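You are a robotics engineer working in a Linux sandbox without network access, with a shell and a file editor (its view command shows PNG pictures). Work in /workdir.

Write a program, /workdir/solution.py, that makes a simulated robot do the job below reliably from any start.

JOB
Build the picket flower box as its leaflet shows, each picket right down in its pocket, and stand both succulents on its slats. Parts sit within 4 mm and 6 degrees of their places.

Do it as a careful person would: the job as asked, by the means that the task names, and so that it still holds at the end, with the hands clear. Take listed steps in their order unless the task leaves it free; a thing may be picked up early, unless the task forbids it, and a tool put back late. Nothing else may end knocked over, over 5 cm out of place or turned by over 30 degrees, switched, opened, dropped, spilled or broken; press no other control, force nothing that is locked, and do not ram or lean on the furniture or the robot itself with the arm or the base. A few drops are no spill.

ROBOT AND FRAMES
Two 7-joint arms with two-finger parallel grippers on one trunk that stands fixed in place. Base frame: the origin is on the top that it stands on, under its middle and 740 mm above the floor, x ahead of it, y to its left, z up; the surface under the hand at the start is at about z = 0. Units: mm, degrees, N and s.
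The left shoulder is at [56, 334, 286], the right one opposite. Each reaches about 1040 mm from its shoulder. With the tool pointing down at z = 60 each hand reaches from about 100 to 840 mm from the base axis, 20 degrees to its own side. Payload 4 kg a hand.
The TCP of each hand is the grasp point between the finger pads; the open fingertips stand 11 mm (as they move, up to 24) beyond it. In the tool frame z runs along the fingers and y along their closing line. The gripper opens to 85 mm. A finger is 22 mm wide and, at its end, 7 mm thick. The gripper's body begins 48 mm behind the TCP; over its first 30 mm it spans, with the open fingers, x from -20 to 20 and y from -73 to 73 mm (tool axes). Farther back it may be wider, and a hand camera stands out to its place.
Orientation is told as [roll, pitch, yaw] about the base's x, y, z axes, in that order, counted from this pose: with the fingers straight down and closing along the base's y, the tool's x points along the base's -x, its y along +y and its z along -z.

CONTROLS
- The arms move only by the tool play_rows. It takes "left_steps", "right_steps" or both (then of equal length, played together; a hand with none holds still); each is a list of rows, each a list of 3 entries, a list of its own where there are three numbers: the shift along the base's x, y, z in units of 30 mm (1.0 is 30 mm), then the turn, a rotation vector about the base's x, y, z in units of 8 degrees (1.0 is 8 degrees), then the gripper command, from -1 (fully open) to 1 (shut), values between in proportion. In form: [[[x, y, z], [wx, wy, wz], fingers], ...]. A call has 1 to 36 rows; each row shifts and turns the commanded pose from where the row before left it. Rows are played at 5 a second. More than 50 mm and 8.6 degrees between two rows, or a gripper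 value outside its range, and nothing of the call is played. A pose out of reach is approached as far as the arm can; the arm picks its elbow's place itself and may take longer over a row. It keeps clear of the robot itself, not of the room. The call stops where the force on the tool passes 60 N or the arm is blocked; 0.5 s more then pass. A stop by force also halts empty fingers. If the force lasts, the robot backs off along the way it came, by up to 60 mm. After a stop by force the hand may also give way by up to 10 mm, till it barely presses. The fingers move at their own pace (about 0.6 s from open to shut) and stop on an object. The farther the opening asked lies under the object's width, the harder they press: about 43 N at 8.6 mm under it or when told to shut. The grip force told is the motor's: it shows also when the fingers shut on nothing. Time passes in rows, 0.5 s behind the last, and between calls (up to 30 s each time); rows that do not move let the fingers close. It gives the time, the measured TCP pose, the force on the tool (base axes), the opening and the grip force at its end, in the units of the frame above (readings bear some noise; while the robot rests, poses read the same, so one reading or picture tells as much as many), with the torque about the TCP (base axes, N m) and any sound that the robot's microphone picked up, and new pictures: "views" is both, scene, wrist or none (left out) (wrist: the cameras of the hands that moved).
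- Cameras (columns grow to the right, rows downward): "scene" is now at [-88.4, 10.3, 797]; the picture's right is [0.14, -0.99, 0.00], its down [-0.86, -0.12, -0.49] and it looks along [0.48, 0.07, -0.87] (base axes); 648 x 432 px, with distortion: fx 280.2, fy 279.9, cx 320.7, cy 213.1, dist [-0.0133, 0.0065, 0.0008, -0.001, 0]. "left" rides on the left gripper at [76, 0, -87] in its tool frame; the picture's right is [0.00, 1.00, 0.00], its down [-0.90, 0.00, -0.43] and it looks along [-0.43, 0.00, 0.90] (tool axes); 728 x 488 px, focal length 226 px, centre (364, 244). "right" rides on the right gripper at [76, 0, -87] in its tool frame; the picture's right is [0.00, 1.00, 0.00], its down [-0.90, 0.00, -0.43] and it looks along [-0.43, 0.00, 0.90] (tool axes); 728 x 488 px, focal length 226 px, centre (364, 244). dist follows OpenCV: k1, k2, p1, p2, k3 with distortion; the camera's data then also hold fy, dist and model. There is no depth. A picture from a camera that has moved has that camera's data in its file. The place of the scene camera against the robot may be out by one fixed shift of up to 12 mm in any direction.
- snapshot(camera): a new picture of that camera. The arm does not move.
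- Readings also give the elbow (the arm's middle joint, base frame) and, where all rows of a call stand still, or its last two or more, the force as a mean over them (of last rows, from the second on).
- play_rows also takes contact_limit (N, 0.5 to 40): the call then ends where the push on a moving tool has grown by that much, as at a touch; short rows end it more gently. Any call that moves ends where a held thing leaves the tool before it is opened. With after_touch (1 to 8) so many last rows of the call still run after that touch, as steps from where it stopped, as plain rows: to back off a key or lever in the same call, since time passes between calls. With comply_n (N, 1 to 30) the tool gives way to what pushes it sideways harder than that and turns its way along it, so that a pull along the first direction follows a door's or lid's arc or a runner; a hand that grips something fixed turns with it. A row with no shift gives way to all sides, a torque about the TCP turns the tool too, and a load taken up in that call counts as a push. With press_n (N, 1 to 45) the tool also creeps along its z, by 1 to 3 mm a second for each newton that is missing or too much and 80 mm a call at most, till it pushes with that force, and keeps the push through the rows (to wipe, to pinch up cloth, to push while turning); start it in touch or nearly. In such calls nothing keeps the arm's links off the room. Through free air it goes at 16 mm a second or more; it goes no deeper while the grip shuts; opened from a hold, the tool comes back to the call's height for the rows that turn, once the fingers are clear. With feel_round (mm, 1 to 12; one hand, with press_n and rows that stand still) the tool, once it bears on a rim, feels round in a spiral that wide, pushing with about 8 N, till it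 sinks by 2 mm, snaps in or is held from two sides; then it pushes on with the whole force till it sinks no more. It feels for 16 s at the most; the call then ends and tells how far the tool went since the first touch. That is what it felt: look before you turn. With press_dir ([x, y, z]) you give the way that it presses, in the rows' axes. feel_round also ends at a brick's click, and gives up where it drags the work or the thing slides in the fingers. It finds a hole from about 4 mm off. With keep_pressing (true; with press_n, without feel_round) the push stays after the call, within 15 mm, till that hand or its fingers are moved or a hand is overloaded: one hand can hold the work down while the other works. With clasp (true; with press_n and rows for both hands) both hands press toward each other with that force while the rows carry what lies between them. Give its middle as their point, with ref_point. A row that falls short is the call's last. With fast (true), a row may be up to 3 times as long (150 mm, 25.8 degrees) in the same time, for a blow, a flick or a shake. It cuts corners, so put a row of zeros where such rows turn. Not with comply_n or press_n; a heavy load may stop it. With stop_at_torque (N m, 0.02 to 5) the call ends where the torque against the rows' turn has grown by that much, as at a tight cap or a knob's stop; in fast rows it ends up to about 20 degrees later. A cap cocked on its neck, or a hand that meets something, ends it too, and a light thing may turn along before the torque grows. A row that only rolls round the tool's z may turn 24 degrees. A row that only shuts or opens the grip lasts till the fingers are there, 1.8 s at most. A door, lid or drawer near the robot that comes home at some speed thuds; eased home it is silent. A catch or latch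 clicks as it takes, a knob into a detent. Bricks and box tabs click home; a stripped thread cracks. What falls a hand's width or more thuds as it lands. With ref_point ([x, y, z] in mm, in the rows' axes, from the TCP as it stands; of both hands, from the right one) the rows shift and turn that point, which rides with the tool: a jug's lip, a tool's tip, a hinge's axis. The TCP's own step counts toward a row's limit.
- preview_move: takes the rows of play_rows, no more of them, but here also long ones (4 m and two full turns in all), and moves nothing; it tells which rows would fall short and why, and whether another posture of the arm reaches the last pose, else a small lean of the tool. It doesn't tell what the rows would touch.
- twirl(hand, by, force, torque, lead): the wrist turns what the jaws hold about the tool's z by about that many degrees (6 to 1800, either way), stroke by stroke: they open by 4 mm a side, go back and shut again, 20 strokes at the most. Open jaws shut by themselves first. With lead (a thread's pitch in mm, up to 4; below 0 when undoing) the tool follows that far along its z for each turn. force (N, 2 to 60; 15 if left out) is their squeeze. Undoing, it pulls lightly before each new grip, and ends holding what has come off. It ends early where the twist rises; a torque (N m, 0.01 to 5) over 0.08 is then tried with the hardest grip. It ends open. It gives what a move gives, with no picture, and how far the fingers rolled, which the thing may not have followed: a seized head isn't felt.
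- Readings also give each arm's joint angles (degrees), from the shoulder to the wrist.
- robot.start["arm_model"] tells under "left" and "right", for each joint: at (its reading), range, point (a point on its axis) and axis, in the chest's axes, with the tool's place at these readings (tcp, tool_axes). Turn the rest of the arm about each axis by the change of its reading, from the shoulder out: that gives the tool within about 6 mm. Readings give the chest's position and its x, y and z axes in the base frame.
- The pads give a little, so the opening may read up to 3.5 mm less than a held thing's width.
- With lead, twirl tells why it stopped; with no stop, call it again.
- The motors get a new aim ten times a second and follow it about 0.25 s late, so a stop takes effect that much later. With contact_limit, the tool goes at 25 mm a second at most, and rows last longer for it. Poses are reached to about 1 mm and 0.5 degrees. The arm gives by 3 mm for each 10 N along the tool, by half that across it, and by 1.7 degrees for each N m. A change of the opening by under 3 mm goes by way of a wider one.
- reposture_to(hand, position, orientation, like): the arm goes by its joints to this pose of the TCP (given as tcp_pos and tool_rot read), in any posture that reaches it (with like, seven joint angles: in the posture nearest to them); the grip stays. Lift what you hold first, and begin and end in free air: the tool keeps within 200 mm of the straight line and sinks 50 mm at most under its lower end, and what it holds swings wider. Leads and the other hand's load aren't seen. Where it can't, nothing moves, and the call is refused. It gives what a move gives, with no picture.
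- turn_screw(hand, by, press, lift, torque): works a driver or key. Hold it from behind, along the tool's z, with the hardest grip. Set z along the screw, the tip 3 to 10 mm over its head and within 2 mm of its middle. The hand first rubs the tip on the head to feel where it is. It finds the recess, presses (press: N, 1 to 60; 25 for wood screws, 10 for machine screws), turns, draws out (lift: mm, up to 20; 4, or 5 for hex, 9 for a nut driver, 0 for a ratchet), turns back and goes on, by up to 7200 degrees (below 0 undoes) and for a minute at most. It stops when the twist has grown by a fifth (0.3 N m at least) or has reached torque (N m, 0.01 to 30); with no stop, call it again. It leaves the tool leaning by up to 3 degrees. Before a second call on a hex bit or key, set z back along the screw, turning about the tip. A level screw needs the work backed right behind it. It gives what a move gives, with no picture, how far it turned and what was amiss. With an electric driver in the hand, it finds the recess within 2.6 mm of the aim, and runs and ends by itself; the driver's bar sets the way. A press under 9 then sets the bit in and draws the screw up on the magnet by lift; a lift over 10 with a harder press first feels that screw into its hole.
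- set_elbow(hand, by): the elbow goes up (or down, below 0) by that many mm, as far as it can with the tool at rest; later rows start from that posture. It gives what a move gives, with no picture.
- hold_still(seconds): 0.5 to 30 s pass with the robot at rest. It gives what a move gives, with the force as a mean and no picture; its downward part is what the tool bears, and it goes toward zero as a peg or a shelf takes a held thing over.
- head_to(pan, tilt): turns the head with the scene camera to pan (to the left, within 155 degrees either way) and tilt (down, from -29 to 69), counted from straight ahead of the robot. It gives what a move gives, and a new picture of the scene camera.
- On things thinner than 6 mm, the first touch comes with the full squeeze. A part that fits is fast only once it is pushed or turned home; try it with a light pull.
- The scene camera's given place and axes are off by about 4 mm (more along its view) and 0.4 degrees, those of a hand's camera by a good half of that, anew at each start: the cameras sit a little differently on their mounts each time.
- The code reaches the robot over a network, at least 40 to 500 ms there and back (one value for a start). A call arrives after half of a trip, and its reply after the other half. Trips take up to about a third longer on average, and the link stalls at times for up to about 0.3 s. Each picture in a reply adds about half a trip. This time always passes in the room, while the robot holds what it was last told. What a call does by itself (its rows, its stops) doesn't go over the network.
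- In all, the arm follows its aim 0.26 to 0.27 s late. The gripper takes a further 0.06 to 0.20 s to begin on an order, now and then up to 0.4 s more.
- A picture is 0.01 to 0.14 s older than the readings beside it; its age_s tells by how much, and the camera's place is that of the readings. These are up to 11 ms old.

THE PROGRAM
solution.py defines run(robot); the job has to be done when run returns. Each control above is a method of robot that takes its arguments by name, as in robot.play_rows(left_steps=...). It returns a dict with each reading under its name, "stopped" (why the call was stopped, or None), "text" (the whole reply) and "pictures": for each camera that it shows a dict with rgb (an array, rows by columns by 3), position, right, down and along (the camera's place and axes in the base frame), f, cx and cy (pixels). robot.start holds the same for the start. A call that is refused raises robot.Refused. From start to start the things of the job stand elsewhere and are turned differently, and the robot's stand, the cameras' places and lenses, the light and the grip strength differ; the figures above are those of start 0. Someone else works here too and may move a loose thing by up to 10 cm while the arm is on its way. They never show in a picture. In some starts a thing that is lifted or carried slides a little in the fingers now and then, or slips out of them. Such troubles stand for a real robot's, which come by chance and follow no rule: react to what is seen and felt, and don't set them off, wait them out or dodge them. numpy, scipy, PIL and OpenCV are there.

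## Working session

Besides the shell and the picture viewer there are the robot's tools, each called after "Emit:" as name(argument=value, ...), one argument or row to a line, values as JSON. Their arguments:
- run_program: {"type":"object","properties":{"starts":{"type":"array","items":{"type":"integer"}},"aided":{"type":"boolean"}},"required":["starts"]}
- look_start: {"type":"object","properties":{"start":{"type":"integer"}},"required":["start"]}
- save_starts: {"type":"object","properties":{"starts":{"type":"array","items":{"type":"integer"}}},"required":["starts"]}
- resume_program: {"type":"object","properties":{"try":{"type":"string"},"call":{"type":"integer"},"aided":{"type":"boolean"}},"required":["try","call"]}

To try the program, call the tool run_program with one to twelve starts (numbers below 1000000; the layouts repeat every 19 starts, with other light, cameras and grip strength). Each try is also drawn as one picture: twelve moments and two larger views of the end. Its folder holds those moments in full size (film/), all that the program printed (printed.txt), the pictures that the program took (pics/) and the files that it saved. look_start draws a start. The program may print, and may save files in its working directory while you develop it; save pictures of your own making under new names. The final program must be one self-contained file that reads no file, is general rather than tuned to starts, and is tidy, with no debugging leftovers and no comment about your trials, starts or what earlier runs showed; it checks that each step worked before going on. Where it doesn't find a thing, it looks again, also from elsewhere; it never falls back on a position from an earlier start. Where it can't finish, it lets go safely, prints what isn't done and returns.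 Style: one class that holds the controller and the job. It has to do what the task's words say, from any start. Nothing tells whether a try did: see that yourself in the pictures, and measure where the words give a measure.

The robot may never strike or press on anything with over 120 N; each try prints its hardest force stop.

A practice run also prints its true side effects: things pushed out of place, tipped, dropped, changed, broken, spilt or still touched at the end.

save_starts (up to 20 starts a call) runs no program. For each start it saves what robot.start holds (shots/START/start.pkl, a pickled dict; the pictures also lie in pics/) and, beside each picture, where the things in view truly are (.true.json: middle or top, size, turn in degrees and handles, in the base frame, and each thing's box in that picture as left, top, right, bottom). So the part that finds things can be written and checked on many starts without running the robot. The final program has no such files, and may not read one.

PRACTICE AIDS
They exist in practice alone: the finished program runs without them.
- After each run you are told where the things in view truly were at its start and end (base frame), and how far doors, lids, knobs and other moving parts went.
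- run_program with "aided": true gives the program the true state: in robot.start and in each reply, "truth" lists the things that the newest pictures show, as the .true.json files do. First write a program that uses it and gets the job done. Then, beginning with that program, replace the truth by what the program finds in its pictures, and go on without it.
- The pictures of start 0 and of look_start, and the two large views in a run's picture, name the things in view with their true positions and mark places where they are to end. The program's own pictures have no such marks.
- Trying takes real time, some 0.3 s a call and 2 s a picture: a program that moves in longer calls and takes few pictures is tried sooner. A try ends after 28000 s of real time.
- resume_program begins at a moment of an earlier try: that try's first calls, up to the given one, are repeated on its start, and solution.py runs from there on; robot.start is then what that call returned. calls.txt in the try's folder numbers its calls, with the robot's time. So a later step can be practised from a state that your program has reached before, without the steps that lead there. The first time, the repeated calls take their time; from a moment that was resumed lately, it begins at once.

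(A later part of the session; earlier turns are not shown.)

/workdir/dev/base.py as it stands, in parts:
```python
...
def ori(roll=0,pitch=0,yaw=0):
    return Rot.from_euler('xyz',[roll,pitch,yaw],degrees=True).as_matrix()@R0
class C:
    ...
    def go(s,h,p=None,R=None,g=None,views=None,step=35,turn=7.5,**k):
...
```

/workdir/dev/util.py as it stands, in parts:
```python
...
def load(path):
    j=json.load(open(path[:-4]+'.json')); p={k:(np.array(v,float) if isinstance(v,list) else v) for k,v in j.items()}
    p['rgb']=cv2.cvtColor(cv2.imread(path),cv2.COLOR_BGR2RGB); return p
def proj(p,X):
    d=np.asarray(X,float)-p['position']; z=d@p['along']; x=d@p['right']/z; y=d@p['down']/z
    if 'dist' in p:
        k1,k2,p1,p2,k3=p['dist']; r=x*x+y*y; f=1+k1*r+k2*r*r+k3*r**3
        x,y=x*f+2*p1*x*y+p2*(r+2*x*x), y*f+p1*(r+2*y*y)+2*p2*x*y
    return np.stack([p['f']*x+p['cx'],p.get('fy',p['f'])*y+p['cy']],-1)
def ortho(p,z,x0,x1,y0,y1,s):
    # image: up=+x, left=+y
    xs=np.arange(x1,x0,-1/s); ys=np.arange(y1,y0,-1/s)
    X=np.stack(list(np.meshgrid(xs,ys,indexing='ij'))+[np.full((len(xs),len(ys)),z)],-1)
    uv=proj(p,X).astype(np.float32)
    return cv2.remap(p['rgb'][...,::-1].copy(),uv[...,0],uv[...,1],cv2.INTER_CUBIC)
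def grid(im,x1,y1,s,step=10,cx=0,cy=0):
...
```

View /tmp/a.png

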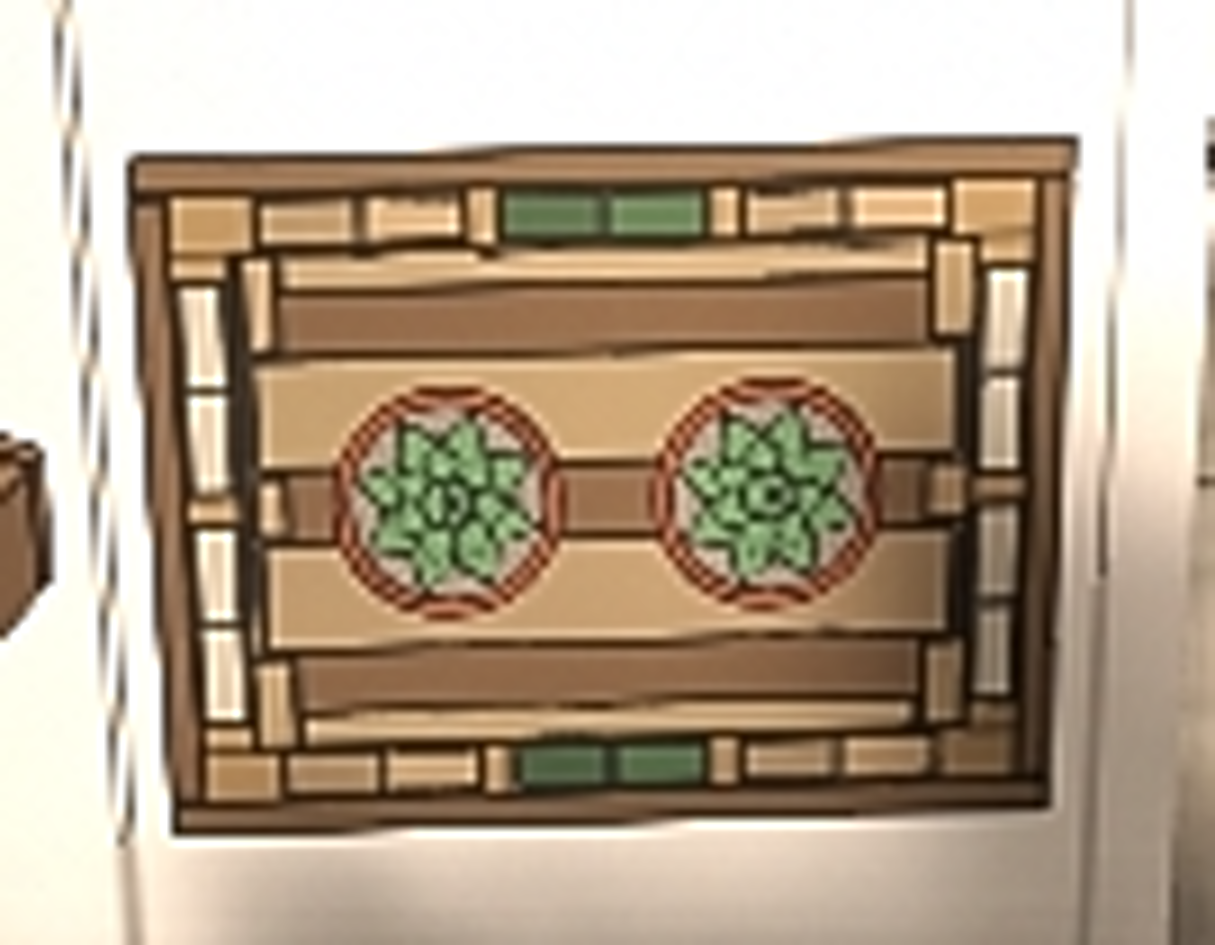

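View /tmp/b.png

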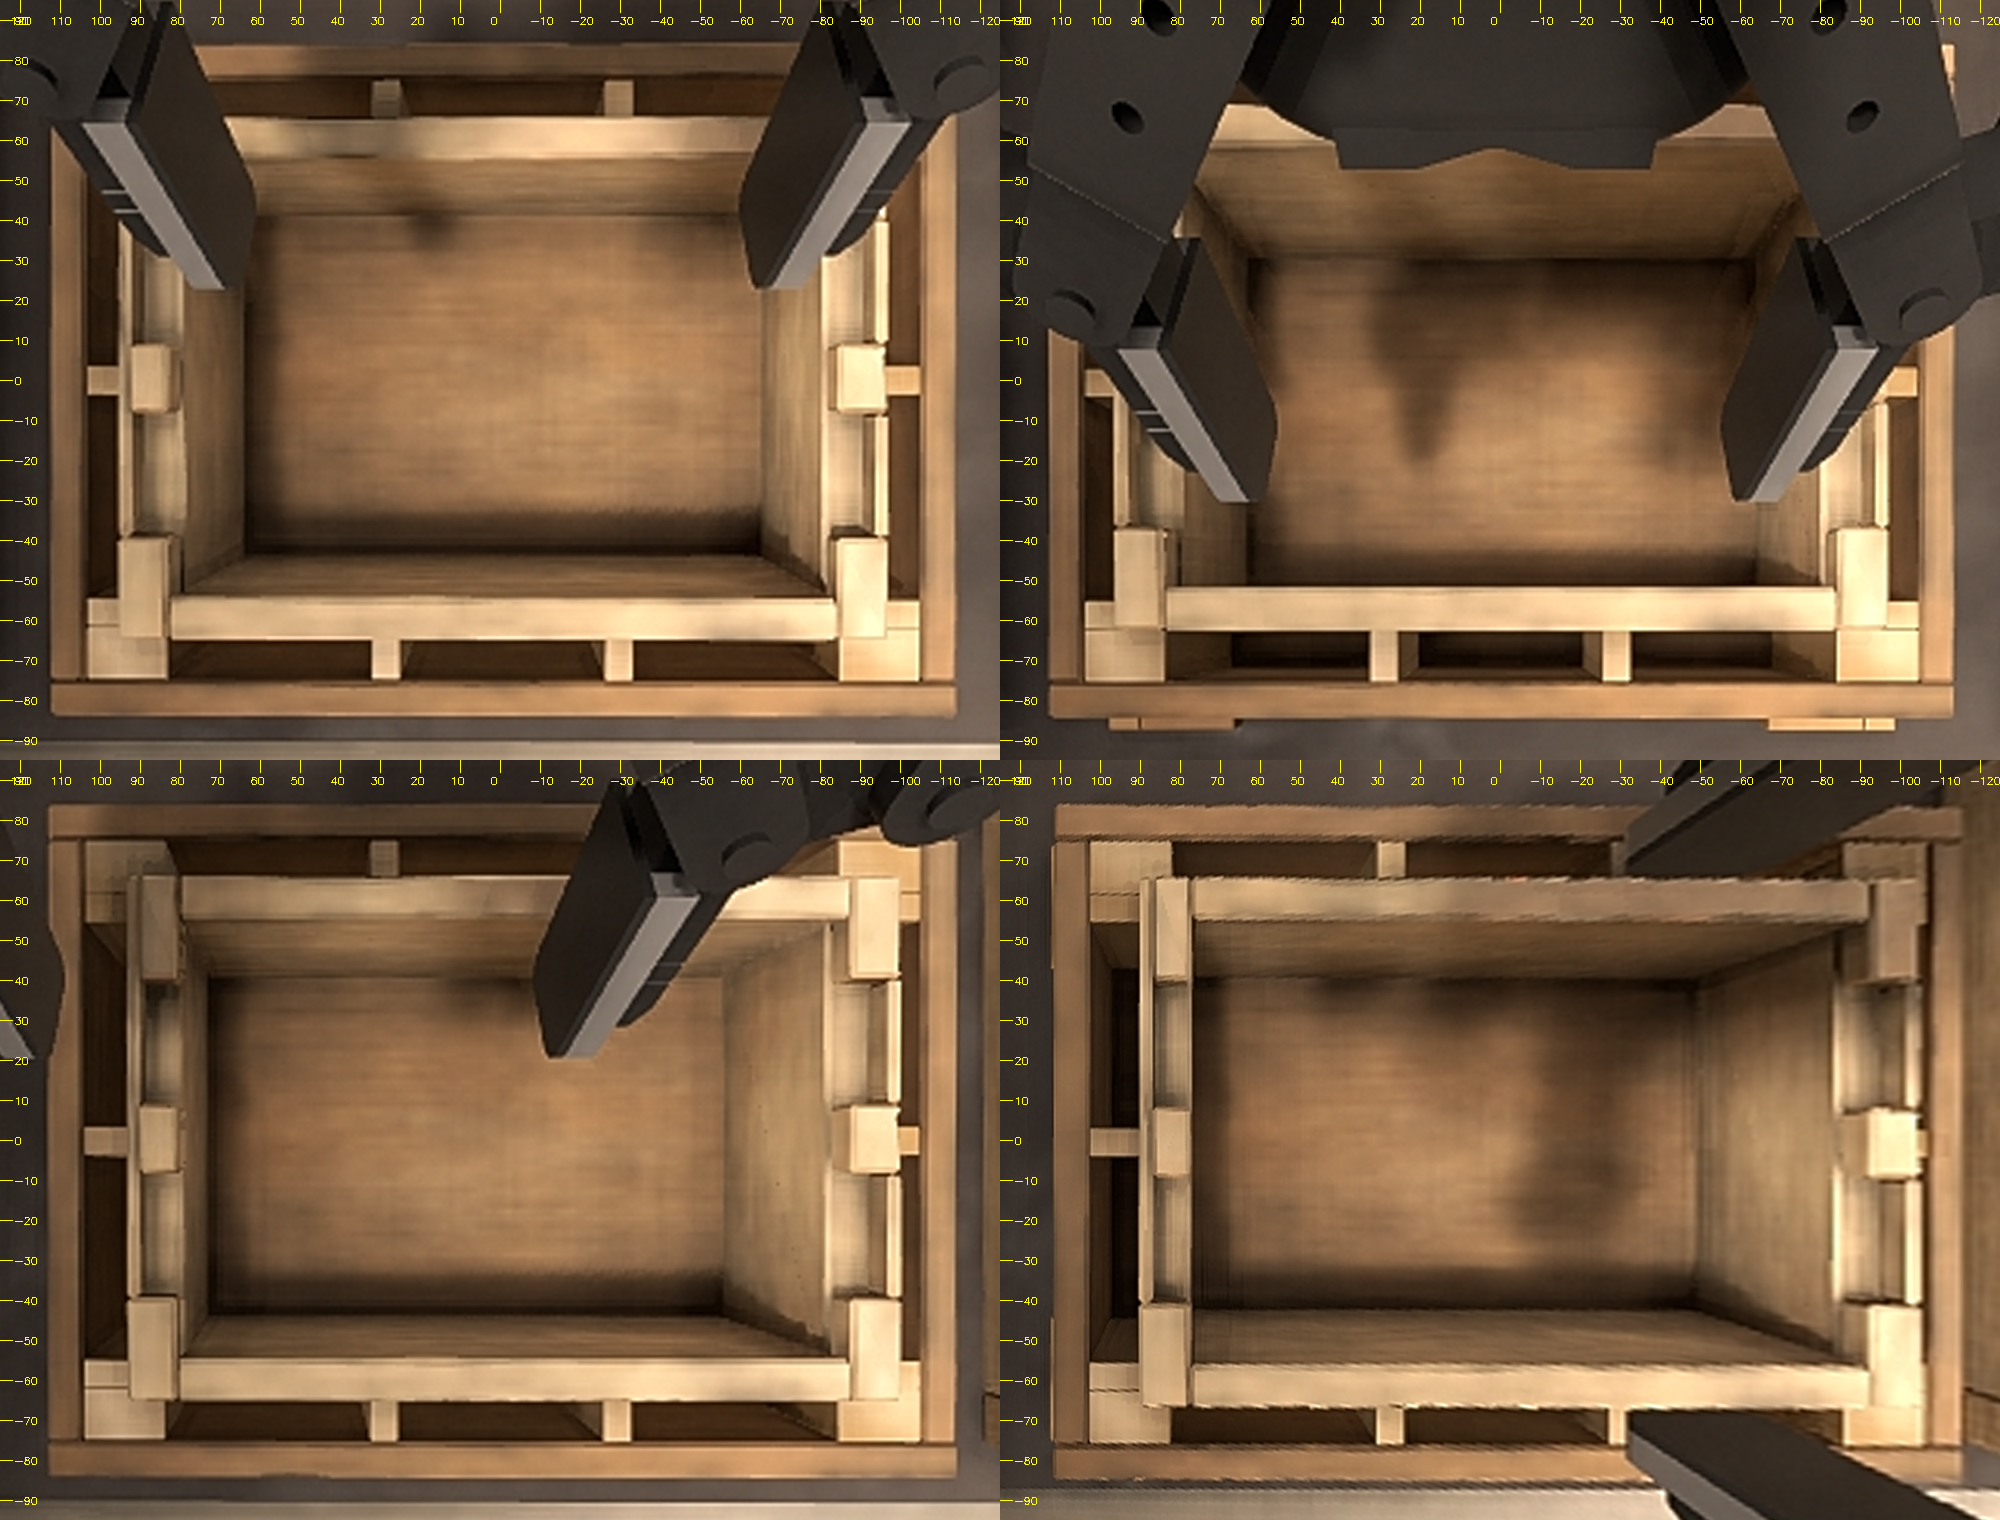

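```bash
cd /workdir; python3 -c "
import sys; sys.path.insert(0,'dev')
from util import *
L=pickle.load(open('runs/003_start18/log.pkl','rb'))
P=[s['pictures']['left'] for t,s in L if t=='grip']
print(P[0]['position'],P[0]['along'],P[0]['right'])
o=[cv2.rotate(P[i]['rgb'][...,::-1].copy(),cv2.ROTATE_90_COUNTERCLOCKWISE) for i in (0,4,6,8)]
cv2.imwrite('/tmp/a.png',np.hstack(o))
o=[]
for s in (0,1,2,18):
    st=pickle.load(open(f'shots/{s}/start.pkl','rb'))
    o.append(grid(ortho(st['pictures']['scene'],0,-300,900,-900,900,0.5),900,900,0.5,step=100))
cv2.imwrite('/tmp/b.png',np.vstack([np.hstack(o[:2]),np.hstack(o[2:])]))
for s in range(19):
    st=pickle.load(open(f'shots/{s}/start.pkl','rb')); print(s,st['left_elbow'],st['left_joint angles'],st['right_elbow'],st['right_joint angles'])
"
```

```text
[306.8 266.1 445.9] [ 0.4305 -0.5897 -0.6833] [ 0.0018  0.7577 -0.6526]
0 [222.7, 509.6, 631.0] [-44.4, 36.0, -103.3, 90.9, 35.2, 97.0, 123.1] [147.3, -297.4, 694.5] [25.0, 12.9, -17.7, 88.1, 4.0, 79.6, 137.0]
1 [244.9, 203.4, 641.1] [35.7, 32.6, -12.8, 50.0, 6.9, 98.0, 134.4] [278.5, -327.3, 643.7] [2.8, 31.2, 43.5, 75.3, -21.1, 81.5, -140.5]
2 [223.3, 237.9, 660.5] [30.2, 26.6, -11.9, 59.8, 5.3, 94.0, 139.4] [187.1, -259.8, 679.5] [32.3, 19.5, 70.8, 86.8, -18.4, 86.7, -141.5]
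3 [200.8, 360.9, 678.3] [-9.3, 20.8, -46.1, 93.2, 15.5, 72.7, 140.4] [186.5, -474.1, 660.6] [127.8, -27.8, 79.7, 91.1, 27.4, 93.7, 132.5]
4 [217.5, 239.6, 666.6] [30.8, 25.4, -9.0, 61.5, 3.8, 93.4, 141.4] [263.2, -243.2, 645.6] [25.3, 30.7, 54.1, 80.7, -24.8, 80.9, -151.3]
5 [229.7, 291.8, 667.0] [15.6, 25.1, -25.4, 83.1, 10.9, 74.2, 138.2] [143.1, -524.3, 648.5] [109.6, -31.3, 63.8, 98.6, 27.9, 95.6, 133.5]
6 [182.0, 351.8, 687.5] [-6.7, 18.0, -40.5, 91.9, 12.0, 74.6, 144.5] [254.7, -450.4, 640.2] [-29.8, 33.8, -67.8, 88.6, 31.6, 79.0, 139.2]
7 [219.6, 234.4, 663.2] [32.1, 26.4, -8.4, 59.9, 3.7, 94.0, 140.6] [248.5, -236.4, 653.2] [28.6, 29.0, 64.1, 83.7, -26.1, 83.3, -144.3]
8 [125.7, 313.9, 702.5] [18.3, 9.2, -21.3, 87.4, 3.3, 84.0, 140.3] [160.7, -366.9, 691.9] [-16.2, 15.4, -49.8, 84.4, 11.8, 85.5, 146.5]
9 [290.7, 267.6, 631.9] [16.4, 35.0, -24.8, 57.1, 13.9, 90.5, 143.0] [223.7, -237.6, 662.9] [32.4, 25.7, 60.2, 92.0, -22.8, 75.6, -148.9]
10 [212.6, 318.4, 679.8] [6.5, 21.8, -32.5, 84.8, 11.8, 76.9, 140.3] [175.9, -362.7, 690.9] [-12.0, 17.2, -46.0, 89.7, 12.5, 78.3, 144.7]
11 [155.4, 335.1, 694.7] [0.0, 13.6, -27.2, 93.3, 6.4, 74.7, 151.8] [196.5, -326.6, 685.1] [4.8, 19.1, -32.8, 79.1, 10.3, 84.7, 142.9]
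12 [296.5, 238.8, 619.1] [22.0, 37.5, -20.3, 53.1, 12.2, 91.1, 142.0] [179.6, -301.8, 687.9] [17.9, 16.0, 55.3, 84.4, -13.1, 86.4, -142.8]
13 [202.6, 323.7, 682.8] [4.3, 20.3, -31.3, 89.7, 10.9, 73.1, 142.8] [243.5, -479.3, 635.8] [-36.9, 34.6, -74.0, 92.2, 33.8, 79.1, 138.9]
14 [230.0, 258.7, 665.0] [25.2, 26.3, -19.0, 64.0, 8.3, 90.8, 137.8] [269.7, -228.5, 634.6] [27.7, 32.8, 65.1, 87.0, -30.0, 79.4, -140.7]
15 [238.3, 242.3, 656.0] [27.7, 28.4, -19.3, 57.8, 9.1, 95.0, 136.0] [226.0, -324.6, 674.3] [4.5, 22.5, 42.4, 83.1, -15.2, 80.2, -141.7]
16 [188.7, 389.0, 683.9] [-21.1, 20.4, -60.0, 89.3, 17.8, 80.6, 139.7] [247.2, -394.3, 660.1] [-16.8, 28.6, -51.5, 80.3, 22.3, 81.6, 145.6]
17 [178.9, 376.5, 685.3] [-17.2, 18.1, -54.8, 83.4, 14.7, 86.1, 142.7] [225.6, -510.2, 627.7] [-44.5, 36.6, -85.9, 90.1, 36.6, 87.4, 137.7]
18 [204.7, 336.5, 679.2] [1.3, 20.6, -39.0, 79.3, 12.9, 84.5, 140.3] [245.8, -511.4, 614.8] [-42.1, 38.9, -71.4, 91.0, 37.6, 77.7, 146.2]
```

View /tmp/a.png

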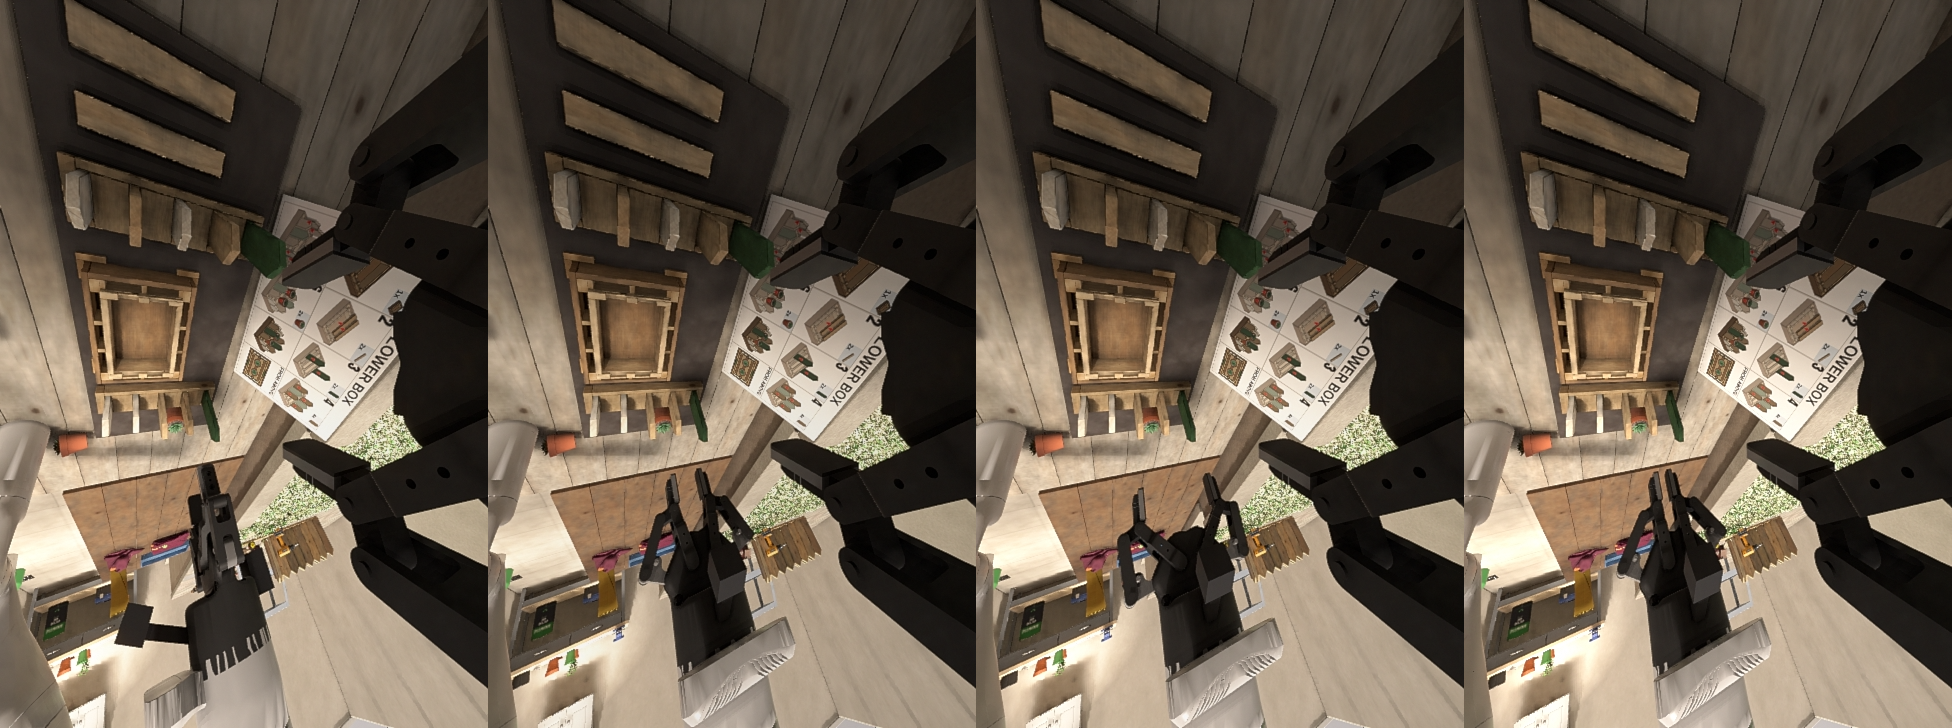

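View /tmp/b.png

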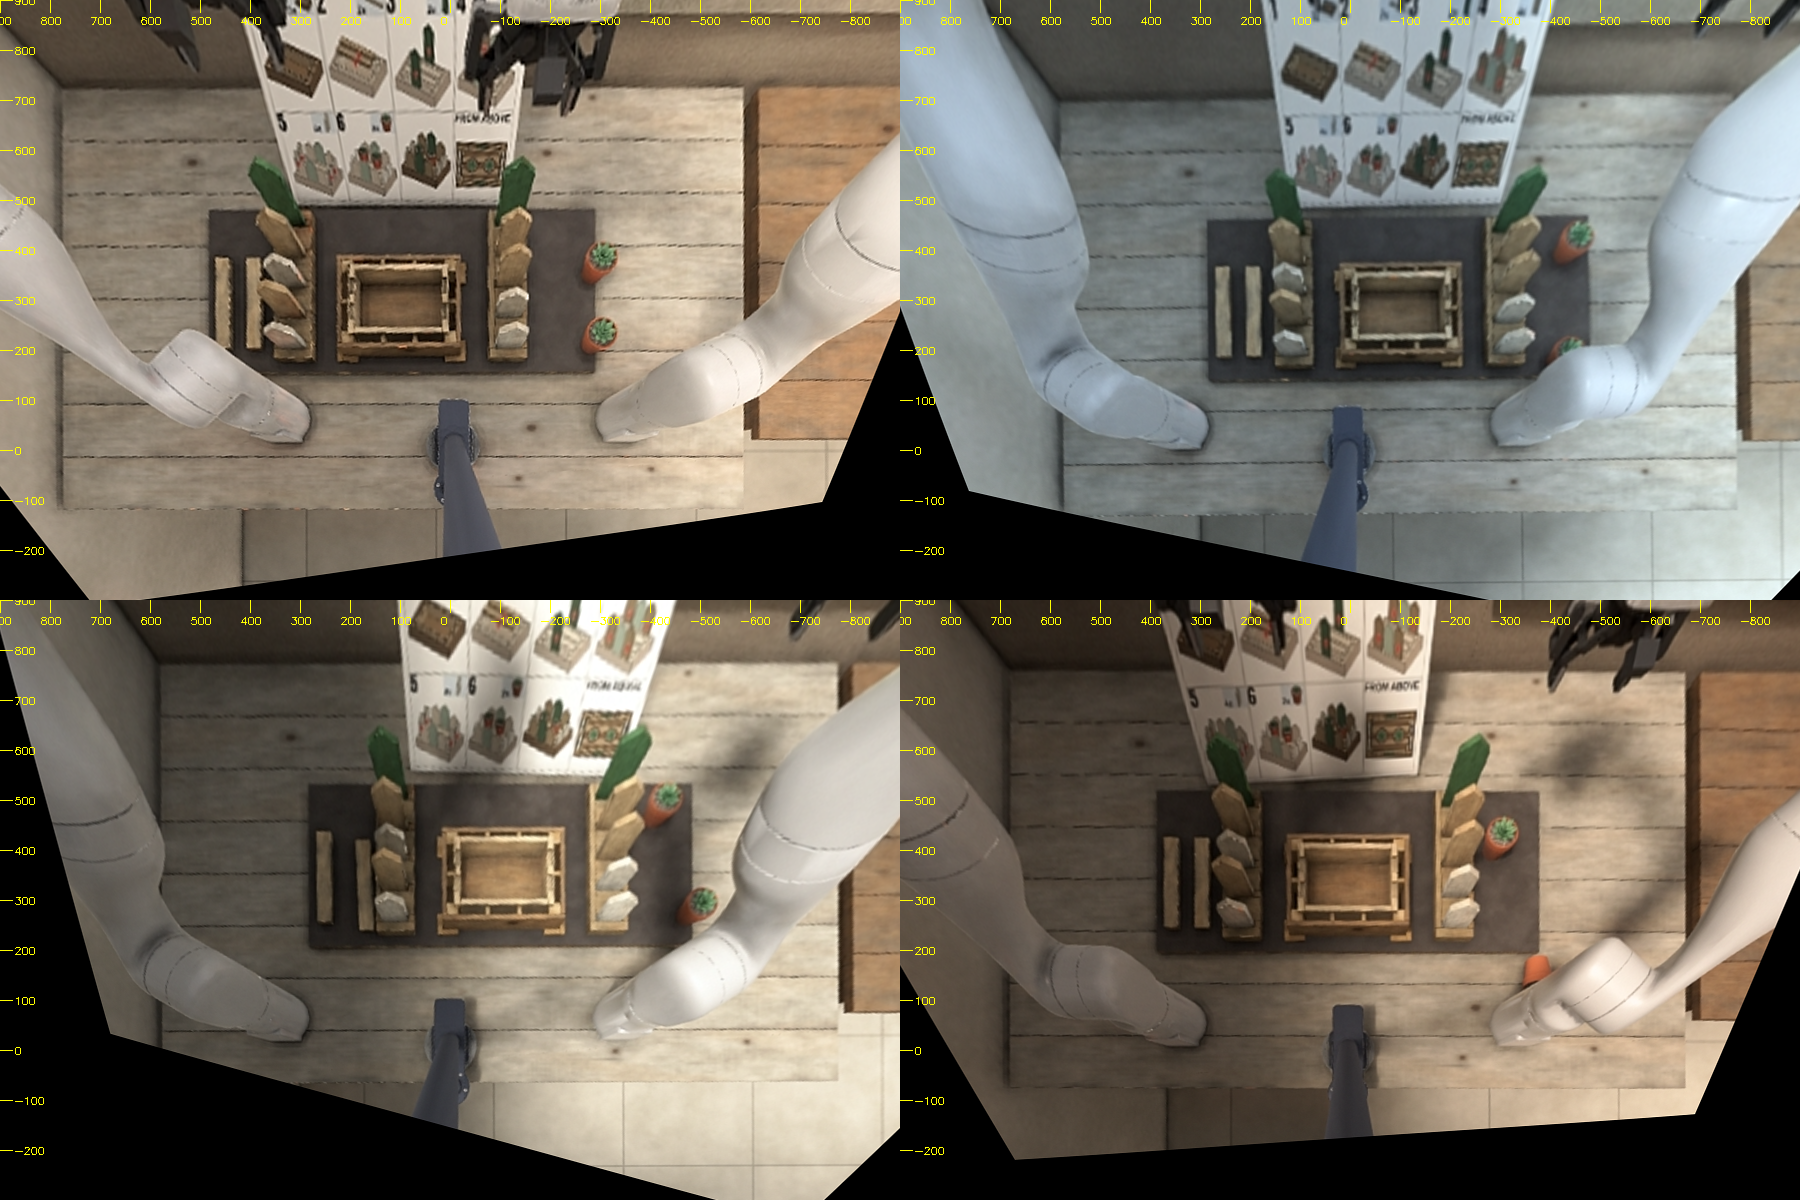

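```bash
cd /workdir; python3 -c "
import sys; sys.path.insert(0,'dev')
from util import *
L=pickle.load(open('runs/003_start18/log.pkl','rb'))
P=[s['pictures']['left'] for t,s in L if t=='grip']
def side(p,y,s=3):
    zs=np.arange(330+200,330-40,-1/s); xs=np.arange(380+90,380-120,-1/s)
    Z,X=np.meshgrid(zs,xs,indexing='ij'); W=np.stack([X,X*0+y,Z],-1)
    uv=proj(p,W).astype(np.float32)
    im=cv2.remap(p['rgb'][...,::-1].copy(),uv[...,0],uv[...,1],cv2.INTER_CUBIC)
    im=(255*(im/255.)**0.6).astype(np.uint8)
    return grid(im,200,90,s,step=20)
o=[side(P[i],-59.5) for i in (0,6,8)]
o2=[side(P[i],-59.5) for i in (2,4,7)]
cv2.imwrite('/tmp/a.png',np.vstack([np.hstack(o),np.hstack(o2)]))
"
```

```text
(no output)
```

View /tmp/a.png

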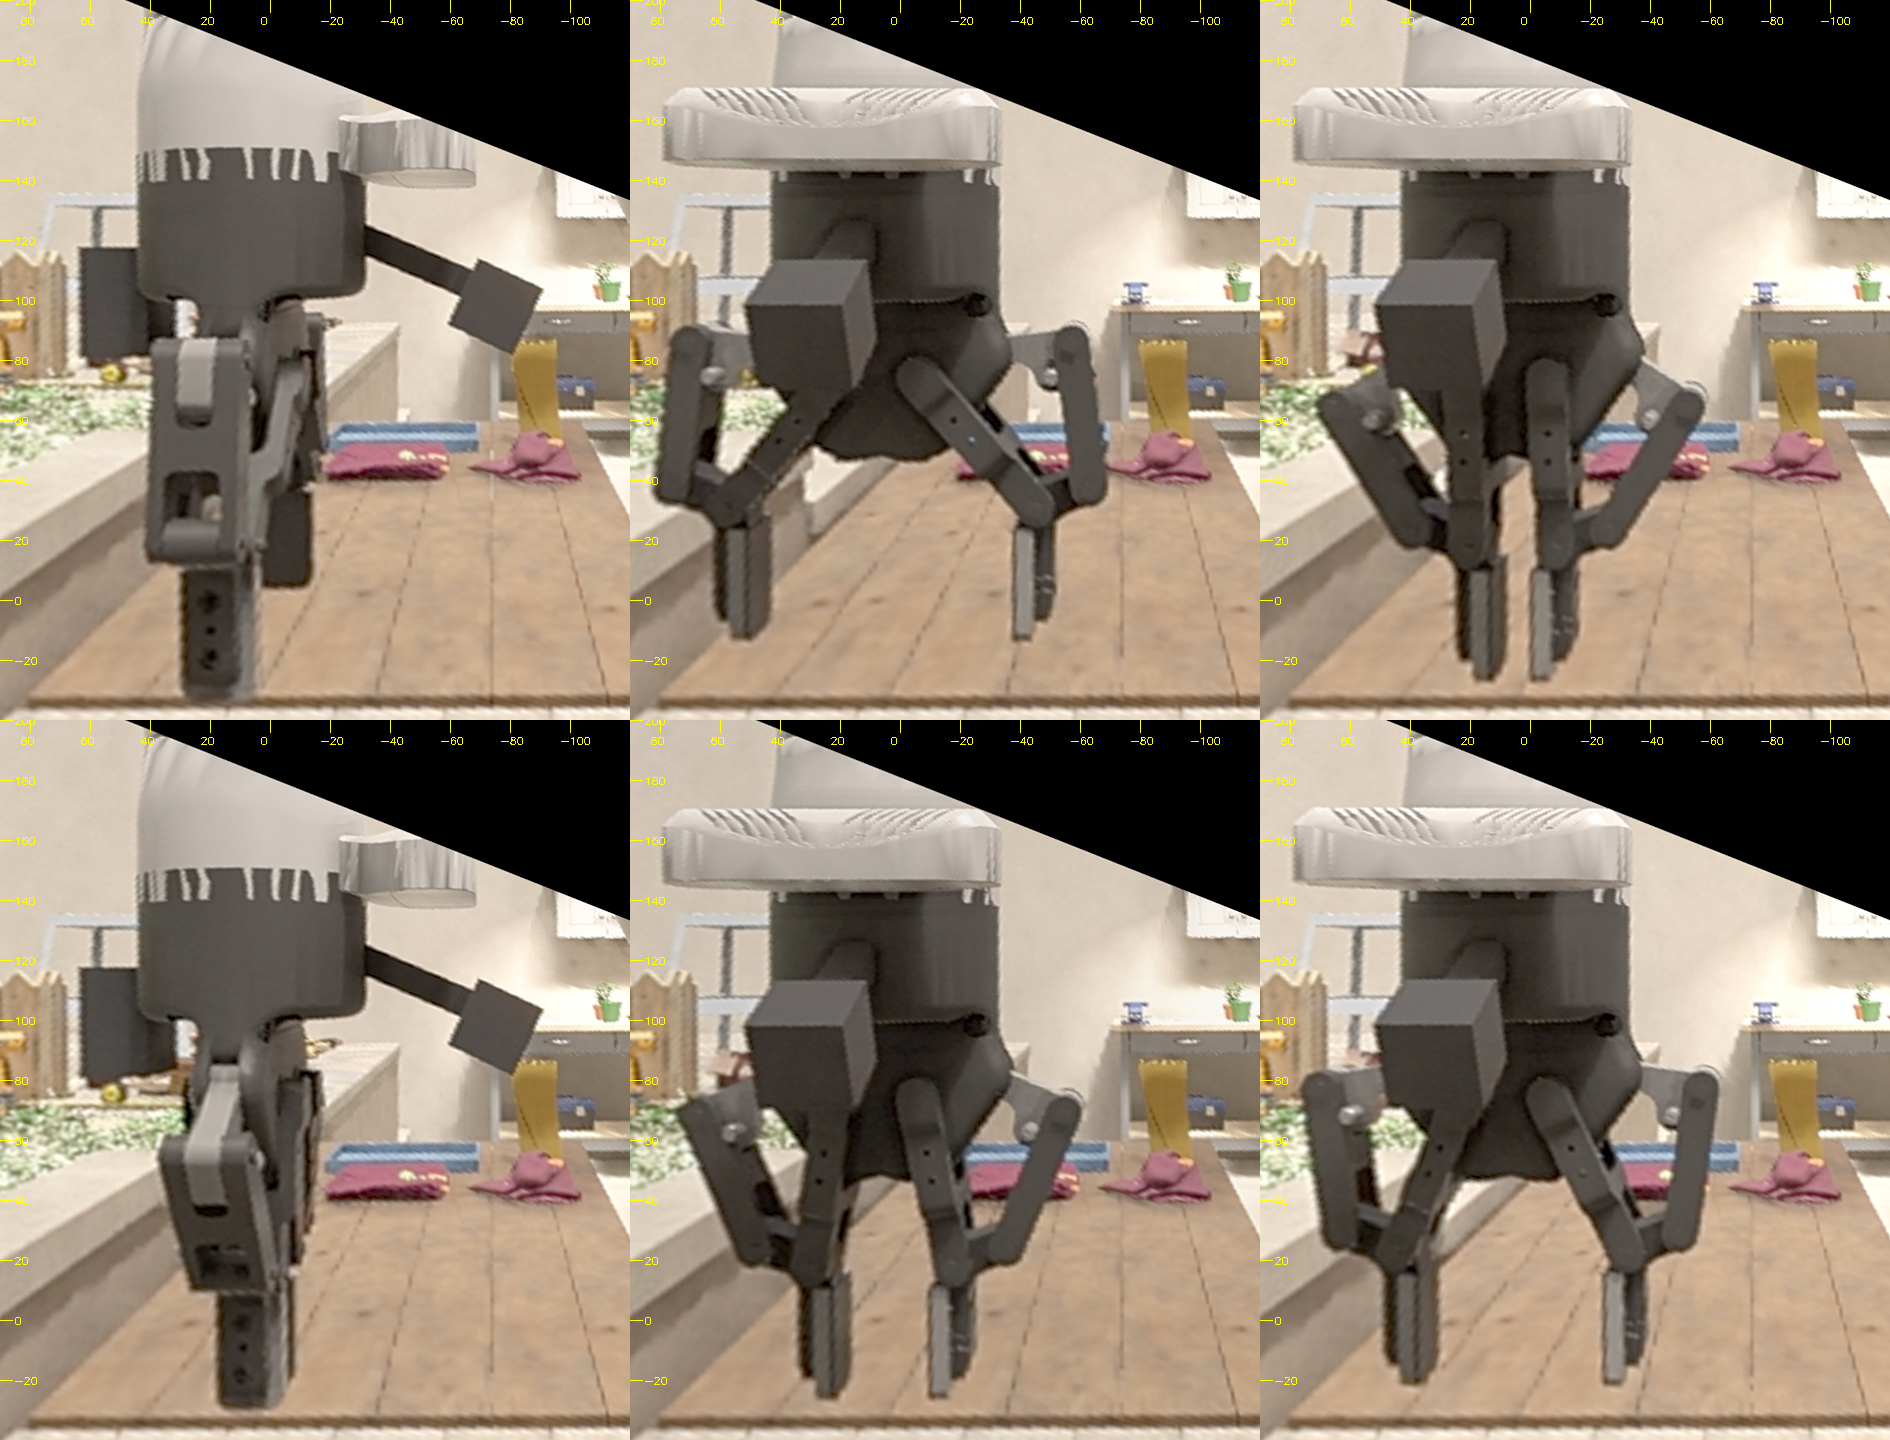

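```bash
cd /workdir; cat > dev/fit.py <<'EOF'
import numpy as np, cv2
from scipy.spatial.transform import Rotation as Rot
from scipy.spatial import ConvexHull
from scipy.ndimage import map_coordinates, gaussian_filter1d
from util import *
def box(x0,x1,y0,y1,z0,z1):
    return np.array([[x,y,z] for x in (x0,x1) for y in (y0,y1) for z in (z0,z1)],float)
def planes(v):
    return np.unique(np.round(ConvexHull(v).equations,6),axis=0)
def hidden(C,P,bodies,shrink=0.4):
    out=np.zeros(len(P),bool)
    for pl in bodies:
        a=pl[:,:3]@C+pl[:,3]+shrink; b=(P-C)@pl[:,:3].T
        with np.errstate(divide='ignore',invalid='ignore'): t=-a/b
        lo=np.where(b<0,t,0).max(1); hi=np.where(b>0,t,1).min(1)
        out|=(np.maximum(lo,0)<np.minimum(hi,1))&~((b==0)&(a>0)).any(1)
    return out
def corrected(p,d):
    A=np.array([p['right'],p['down'],p['along']]).T
    u,_,vt=np.linalg.svd(A);A=u@vt
    B=A@Rot.from_rotvec(d[3:],degrees=True).as_matrix()
    q=dict(p);q['position']=p['position']+A@d[:3];q['right'],q['down'],q['along']=B.T
    return q
def open_mask():
    m=np.zeros((488,728),np.uint8)
    poly=np.array([[0,470],[115,365],[160,340],[215,335],[255,270],[295,268],[295,310],[262,375],[275,400],[305,388],[364,388]],np.int32)
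    cv2.fillPoly(m,[np.vstack([poly,[[364,488],[0,488]]])],1)
    m|=m[:,::-1]
    return cv2.dilate(m,np.ones((9,9),np.uint8))>0
def search(img,uv,n,R,sig=None):
    s=np.arange(-R-1.5,R+1.51,0.25); t=np.stack([-n[:,1],n[:,0]],1)
    acc=0
    for o in (-1.2,0,1.2):
        q=(uv[:,None]+s[None,:,None]*n[:,None]+o*t[:,None]).astype(np.float32)
        acc=acc+cv2.remap(img,q[...,0],q[...,1],cv2.INTER_CUBIC,borderMode=cv2.BORDER_REPLICATE)/3
    g=gaussian_filter1d(acc,2.4,axis=1,order=1)*4
    m=np.linalg.norm(g,axis=2)
    pk=np.zeros(m.shape,bool);pk[:,1:-1]=(m[:,1:-1]>=m[:,:-2])&(m[:,1:-1]>m[:,2:]);pk&=abs(s)<=R
    sc=np.where(pk,m*np.exp(-0.5*(s/(0.6*R))**2),0);k=np.clip(sc.argmax(1),1,len(s)-2);i=np.arange(len(k))
    a,b,c=m[i,k-1],m[i,k],m[i,k+1]
    off=s[k]+0.25*0.5*(a-c)/np.minimum(a-2*b+c,-1e-9)
    return off,np.where(sc.max(1)>0,b,0)
EOF
cat > dev/fitframe.py <<'EOF'
import sys; sys.path.insert(0,'dev')
from fit import *
from scipy.optimize import least_squares
D0=dict(X0=84.5,Y0=114,z0=62,X1=75.5,Y1=105,X2=62,X3=52,z1=74,Y2=91.5,Y3=80,d0=25.5,d1=32.5,c0=83.5,zd=62,e0=3.5,e1=55,n0=8,n1=37,Y4=88.5,zn=74,Y5=78,zl=74,zs=60,zf=20)
def model(D):
    g=type('o',(),D);E=[];B=[]
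    for a in (-1,1):
        E+=[('X0',(a*g.X0,-110,g.z0),(a*g.X0,110,g.z0)),('Y0',(-80,a*g.Y0,g.z0),(80,a*g.Y0,g.z0))]
        for lo,hi in ((-81,-35),(-23,23),(35,81)): E+=[('X1',(a*g.X1,lo,g.z0),(a*g.X1,hi,g.z0))]
        E+=[('X2',(a*g.X2,-75,g.z1),(a*g.X2,75,g.z1)),('X3',(a*g.X3,-75,g.z1),(a*g.X3,75,g.z1))]
        E+=[('zf',(a*g.X3,-70,g.zf),(a*g.X3,70,g.zf)),('zf2',(-45,a*g.Y5,g.zf),(45,a*g.Y5,g.zf))]
        B+=[box(a*g.X1,a*g.X0,-g.Y0,g.Y0,12,g.z0),box(-g.X0,g.X0,a*g.Y1,a*g.Y0,12,g.z0),box(a*g.X3,a*g.X2,-g.Y3,g.Y3,12,g.z1),box(-g.X2,g.X2,a*g.Y5,a*g.Y2,12,g.zs),box(-g.X2,g.X2,a*g.Y4,a*g.Y2,12,g.zl),box(-g.n0,g.n0,a*g.Y3,a*g.Y2,12,g.zn)]
        for b in (-1,1):
            E+=[('Y1',(b*6,a*g.Y1,g.z0),(b*52,a*g.Y1,g.z0)),('Y2',(b*10,a*g.Y2,g.zl),(b*35,a*g.Y2,g.zl)),('Y4',(b*11,a*g.Y4,g.zl),(b*34,a*g.Y4,g.zl)),('Y5',(b*11,a*g.Y5,g.zs),(b*34,a*g.Y5,g.zs))]
            E+=[(k,(a*64,b*D[k],g.zd),(a*74,b*D[k],g.zd)) for k in ('d0','d1','c0')]
            E+=[(k,(b*D[k],a*94,g.zd),(b*D[k],a*103.5,g.zd)) for k in ('e0','e1')]
            E+=[(k,(b*D[k],a*81,g.zn),(b*D[k],a*87,g.zn)) for k in ('n0','n1')]
            E+=[('Y3',(b*39,a*g.Y3,g.zn),(b*50,a*g.Y3,g.zn)),('Y2b',(b*39,a*g.Y2,g.zn),(b*54,a*g.Y2,g.zn))]
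            B+=[box(b*g.n1,b*g.X2,a*g.Y3,a*g.Y2,12,g.zn)]
    P=[];T=[];N=[]
    for nm,p,q in E:
        p=np.array(p,float);q=np.array(q,float);L=np.linalg.norm(q-p);n=max(2,int(round(L/2.5)))
        for t in (np.arange(n)+.5)/n: P.append(p+t*(q-p));T.append((q-p)/L);N.append(nm)
    return np.array(P),np.array(T),np.array(N),B
L=pickle.load(open('runs/003_start18/log.pkl','rb'))
pics=[s['pictures']['right'] for t,s in L if t=='frame']
imgs=[np.sqrt(p['rgb'].astype(np.float32)/255) for p in pics]
keys=[k for k in D0 if k not in ('X0','Y0')]
mask=open_mask()
def unpack(v):
    D=dict(D0);D.update(zip(keys,v[9:]));return v[:6],v[6:9],D
def world(P,f):
    return Rot.from_euler('z',f[2],degrees=True).apply(P)+[f[0],f[1],0]
v=np.r_[np.zeros(6),315,0,0,[D0[k] for k in keys]];v0=v.copy()
for it,R in enumerate((5,4,3,2,2,1.5,1.5)):
    d,f,D=unpack(v);P,T,N,B=model(D);W=world(P,f);B=[planes(world(b,f)) for b in B];obs=[]
    for p,img in zip(pics,imgs):
        q=corrected(p,d);uv=proj(q,W);t=proj(q,W+T)-uv;t/=np.linalg.norm(t,axis=1)[:,None];n=np.stack([-t[:,1],t[:,0]],1)
        ok=(uv[:,0]>8)&(uv[:,0]<720)&(uv[:,1]>8)&(uv[:,1]<480)
        ok[ok]=~mask[uv[ok,1].astype(int),uv[ok,0].astype(int)];ok&=~hidden(q['position'],W,B)
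        i=np.flatnonzero(ok);off,m=search(img,uv[i],n[i],R);k=m>0.012
        obs.append((i[k],(uv[i]+off[:,None]*n[i])[k],n[i][k]))
    def res(v,sep=False):
        d,f,D=unpack(v);W=world(model(D)[0],f)
        r=[((proj(corrected(p,d),W[i])-u)*n).sum(1) for p,(i,u,n) in zip(pics,obs)]
        if sep: return r
        return np.r_[np.concatenate(r),(v-v0)*np.r_[[0.1]*9,[0.1 if it>1 else 30]*len(keys)]]
    v=least_squares(res,v,loss='soft_l1',f_scale=0.4,max_nfev=6).x
r=res(v,True);d,f,D=unpack(v)
print('cam',d.round(2),'frame',f.round(2));print({k:round(float(x),2) for k,x in D.items()})
print([round(float(np.median(abs(x))),2) for x in r],[len(x) for x in r])
for p,(i,u,n) in zip(pics,obs):
    W0=model(D)[0]
    g=least_squares(lambda f:((proj(corrected(p,d),world(W0[i],f))-u)*n).sum(1),f,loss='soft_l1',f_scale=0.4).x
    print(g.round(2),end=' ')
o=[]
for k in (1,5,9,14):
    im=cv2.resize(pics[k]['rgb'][...,::-1],None,fx=2.5,fy=2.5,interpolation=cv2.INTER_CUBIC)
    for u in proj(corrected(pics[k],d),world(model(D)[0],f)[obs[k][0]]): cv2.circle(im,(int((u[0]+.5)*2.5*16-8),int((u[1]+.5)*2.5*16-8)),16,(0,255,0),-1,cv2.LINE_AA,4)
    o.append(im[150:950,420:1400])
cv2.imwrite('/tmp/a.png',np.vstack([np.hstack(o[:2]),np.hstack(o[2:])]))
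EOF
time python3 dev/fitframe.py
```

```text
cam [-0.86 -1.03 -3.24 -0.11  0.28  0.  ] frame [ 3.1434e+02 -1.0000e-01  1.0000e-02]
{'X0': 84.5, 'Y0': 114.0, 'z0': 63.88, 'X1': 75.64, 'Y1': 105.0, 'X2': 62.21, 'X3': 52.11, 'z1': 73.97, 'Y2': 91.55, 'Y3': 79.46, 'd0': 25.83, 'd1': 32.85, 'c0': 84.46, 'zd': 63.89, 'e0': 3.55, 'e1': 55.18, 'n0': 7.88, 'n1': 37.99, 'Y4': 91.57, 'zn': 73.94, 'Y5': 79.45, 'zl': 74.15, 'zs': 65.9, 'zf': 24.35}
[0.2, 0.26, 0.21, 0.27, 0.2, 0.27, 0.2, 0.2, 0.17, 0.23, 0.18, 0.18, 0.21, 0.22, 0.23] [917, 506, 1070, 943, 945, 785, 1008, 1119, 1152, 915, 839, 1152, 1089, 1136, 985]
[ 3.1438e+02 -3.7000e-01  3.0000e-02] [ 3.1425e+02  6.0000e-02 -1.0000e-02] [ 3.1446e+02 -2.0000e-02  4.0000e-02] [ 3.1428e+02 -3.9000e-01 -3.0000e-02] [ 3.1426e+02 -7.0000e-02  3.0000e-02] [3.1438e+02 1.0000e-01 1.0000e-02] [3.1439e+02 2.0000e-02 4.0000e-02] [ 3.1427e+02 -2.9000e-01 -0.0000e+00] [ 3.1447e+02 -4.0000e-02  1.0000e-02] [ 3.1441e+02 -1.3000e-01  1.0000e-02] [ 3.1424e+02 -8.0000e-02 -1.0000e-02] [3.1446e+02 7.0000e-02 2.0000e-02] [ 3.1423e+02 -3.4000e-01  1.0000e-02] [ 3.143e+02 -3.300e-01  3.000e-02] [3.1428e+02 8.0000e-02 1.0000e-02] 
real	0m6.535s
user	0m8.786s
sys	0m0.261s
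```

```bash
cd /workdir; cat >> dev/base.py <<'EOF'
    def pose(s,h):
        return np.array(s.st[h+'_tcp_pos'],float),ori(*s.st[h+'_tool_rot'])
    def play(s,h,rows,**k):
        s.st=s.r.play_rows(**{h+'_steps':rows},**k); return s.st
    def settle(s,h,p,R,n=3,foot=0):
        p=np.array(p,float)
        for i in range(n):
            s.play(h,[[[0,0,0],[0,0,0],s.g[h]]]*2)
            q,Q=s.pose(h); e=p-q; w=Rot.from_matrix(R@Q.T).as_rotvec(degrees=True)
            print('   settle',e.round(2),w.round(2),s.st[h+'_contact_force'],s.st['clock'])
            if i==n-1: break
            s.p[h]=s.p[h]+e; s.R[h]=Rot.from_rotvec(w,degrees=True).as_matrix()@s.R[h]
            s.play(h,[[list(e/30),list(w/8),s.g[h]]])
def G(gap): return 1-2*gap/85
EOF
cat dev/base.py > solution.py; cat >> solution.py <<'EOF'
def run(robot):
    c=C(robot); log=[]
    def shot(cam,tag):
        st=robot.snapshot(camera=cam); log.append((tag,dict(st),dict(c.st)))
        return st
    def show(h): print('  elbow',c.st[h+'_elbow'],c.st[h+'_joint angles'])
    fx,fy=265,-100
    h='left'; R=ori(0,0,-90)
    c.go(h,[380,60,330]);show(h)
    c.go(h,[426,105,260],R,g=G(30));show(h)
    c.settle(h,[426,105,260],R,4); shot(h,'rack')
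    c.go(h,[426,105,164]); c.settle(h,[426,105,164],R,3);shot(h,'pre')
    c.go(h,g=1); print(c.st['text']); shot(h,'grasp')
    c.go(h,[426,105,290],step=20); c.settle(h,[426,105,290],R,1); shot(h,'lifted');shot('right','lifted');shot('scene','lifted')
    t=[fx+68.8,fy,74+6+152]
    c.go(h,[t[0],t[1],290]); c.go(h,t); c.settle(h,t,R,4); shot(h,'above');show(h)
    for k in range(6):
        c.go(h,c.p[h]-[0,0,5],step=2.5,contact_limit=5)
        if c.st['stopped']: print(c.st['text']);break
    shot(h,'in')
    c.go(h,c.p[h]-[0,0,35],step=4,contact_limit=8); print(c.st['text']); shot(h,'down')
    c.go(h,g=G(30)); c.go(h,c.p[h]+[0,0,100]); st=shot(h,'done'); print(st['truth'])
    # slat
    c.go(h,[281,245,300]); show(h)
    c.go(h,[281,245,300],ori(0,0,-180),g=G(45)); show(h)
    c.go(h,[281,245,150]); show(h); shot(h,'slat')
    c.go(h,[281,245,38]); c.settle(h,[281,245,38],ori(0,0,-180),3); show(h);shot(h,'slat')
    c.go(h,g=1); print(c.st['text']);shot(h,'slatg')
    c.go(h,[281,245,260],step=20); shot(h,'slatl')
    c.go(h,[fx+23,fy+1,260],ori(0,0,-90));show(h)
    t=[fx+23,fy+1,74+5+26]
    c.go(h,t); c.settle(h,t,ori(0,0,-90),4); shot(h,'slata')
    c.go(h,c.p[h]-[0,0,20],step=2.5,contact_limit=5); print(c.st['text']); shot(h,'slatd')
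    c.go(h,g=G(34)); c.go(h,c.p[h]+[0,0,170]); st=shot(h,'done'); print(st['truth'])
    pickle.dump(log,open('log.pkl','wb'))
EOF
```

```text
(no output)
```

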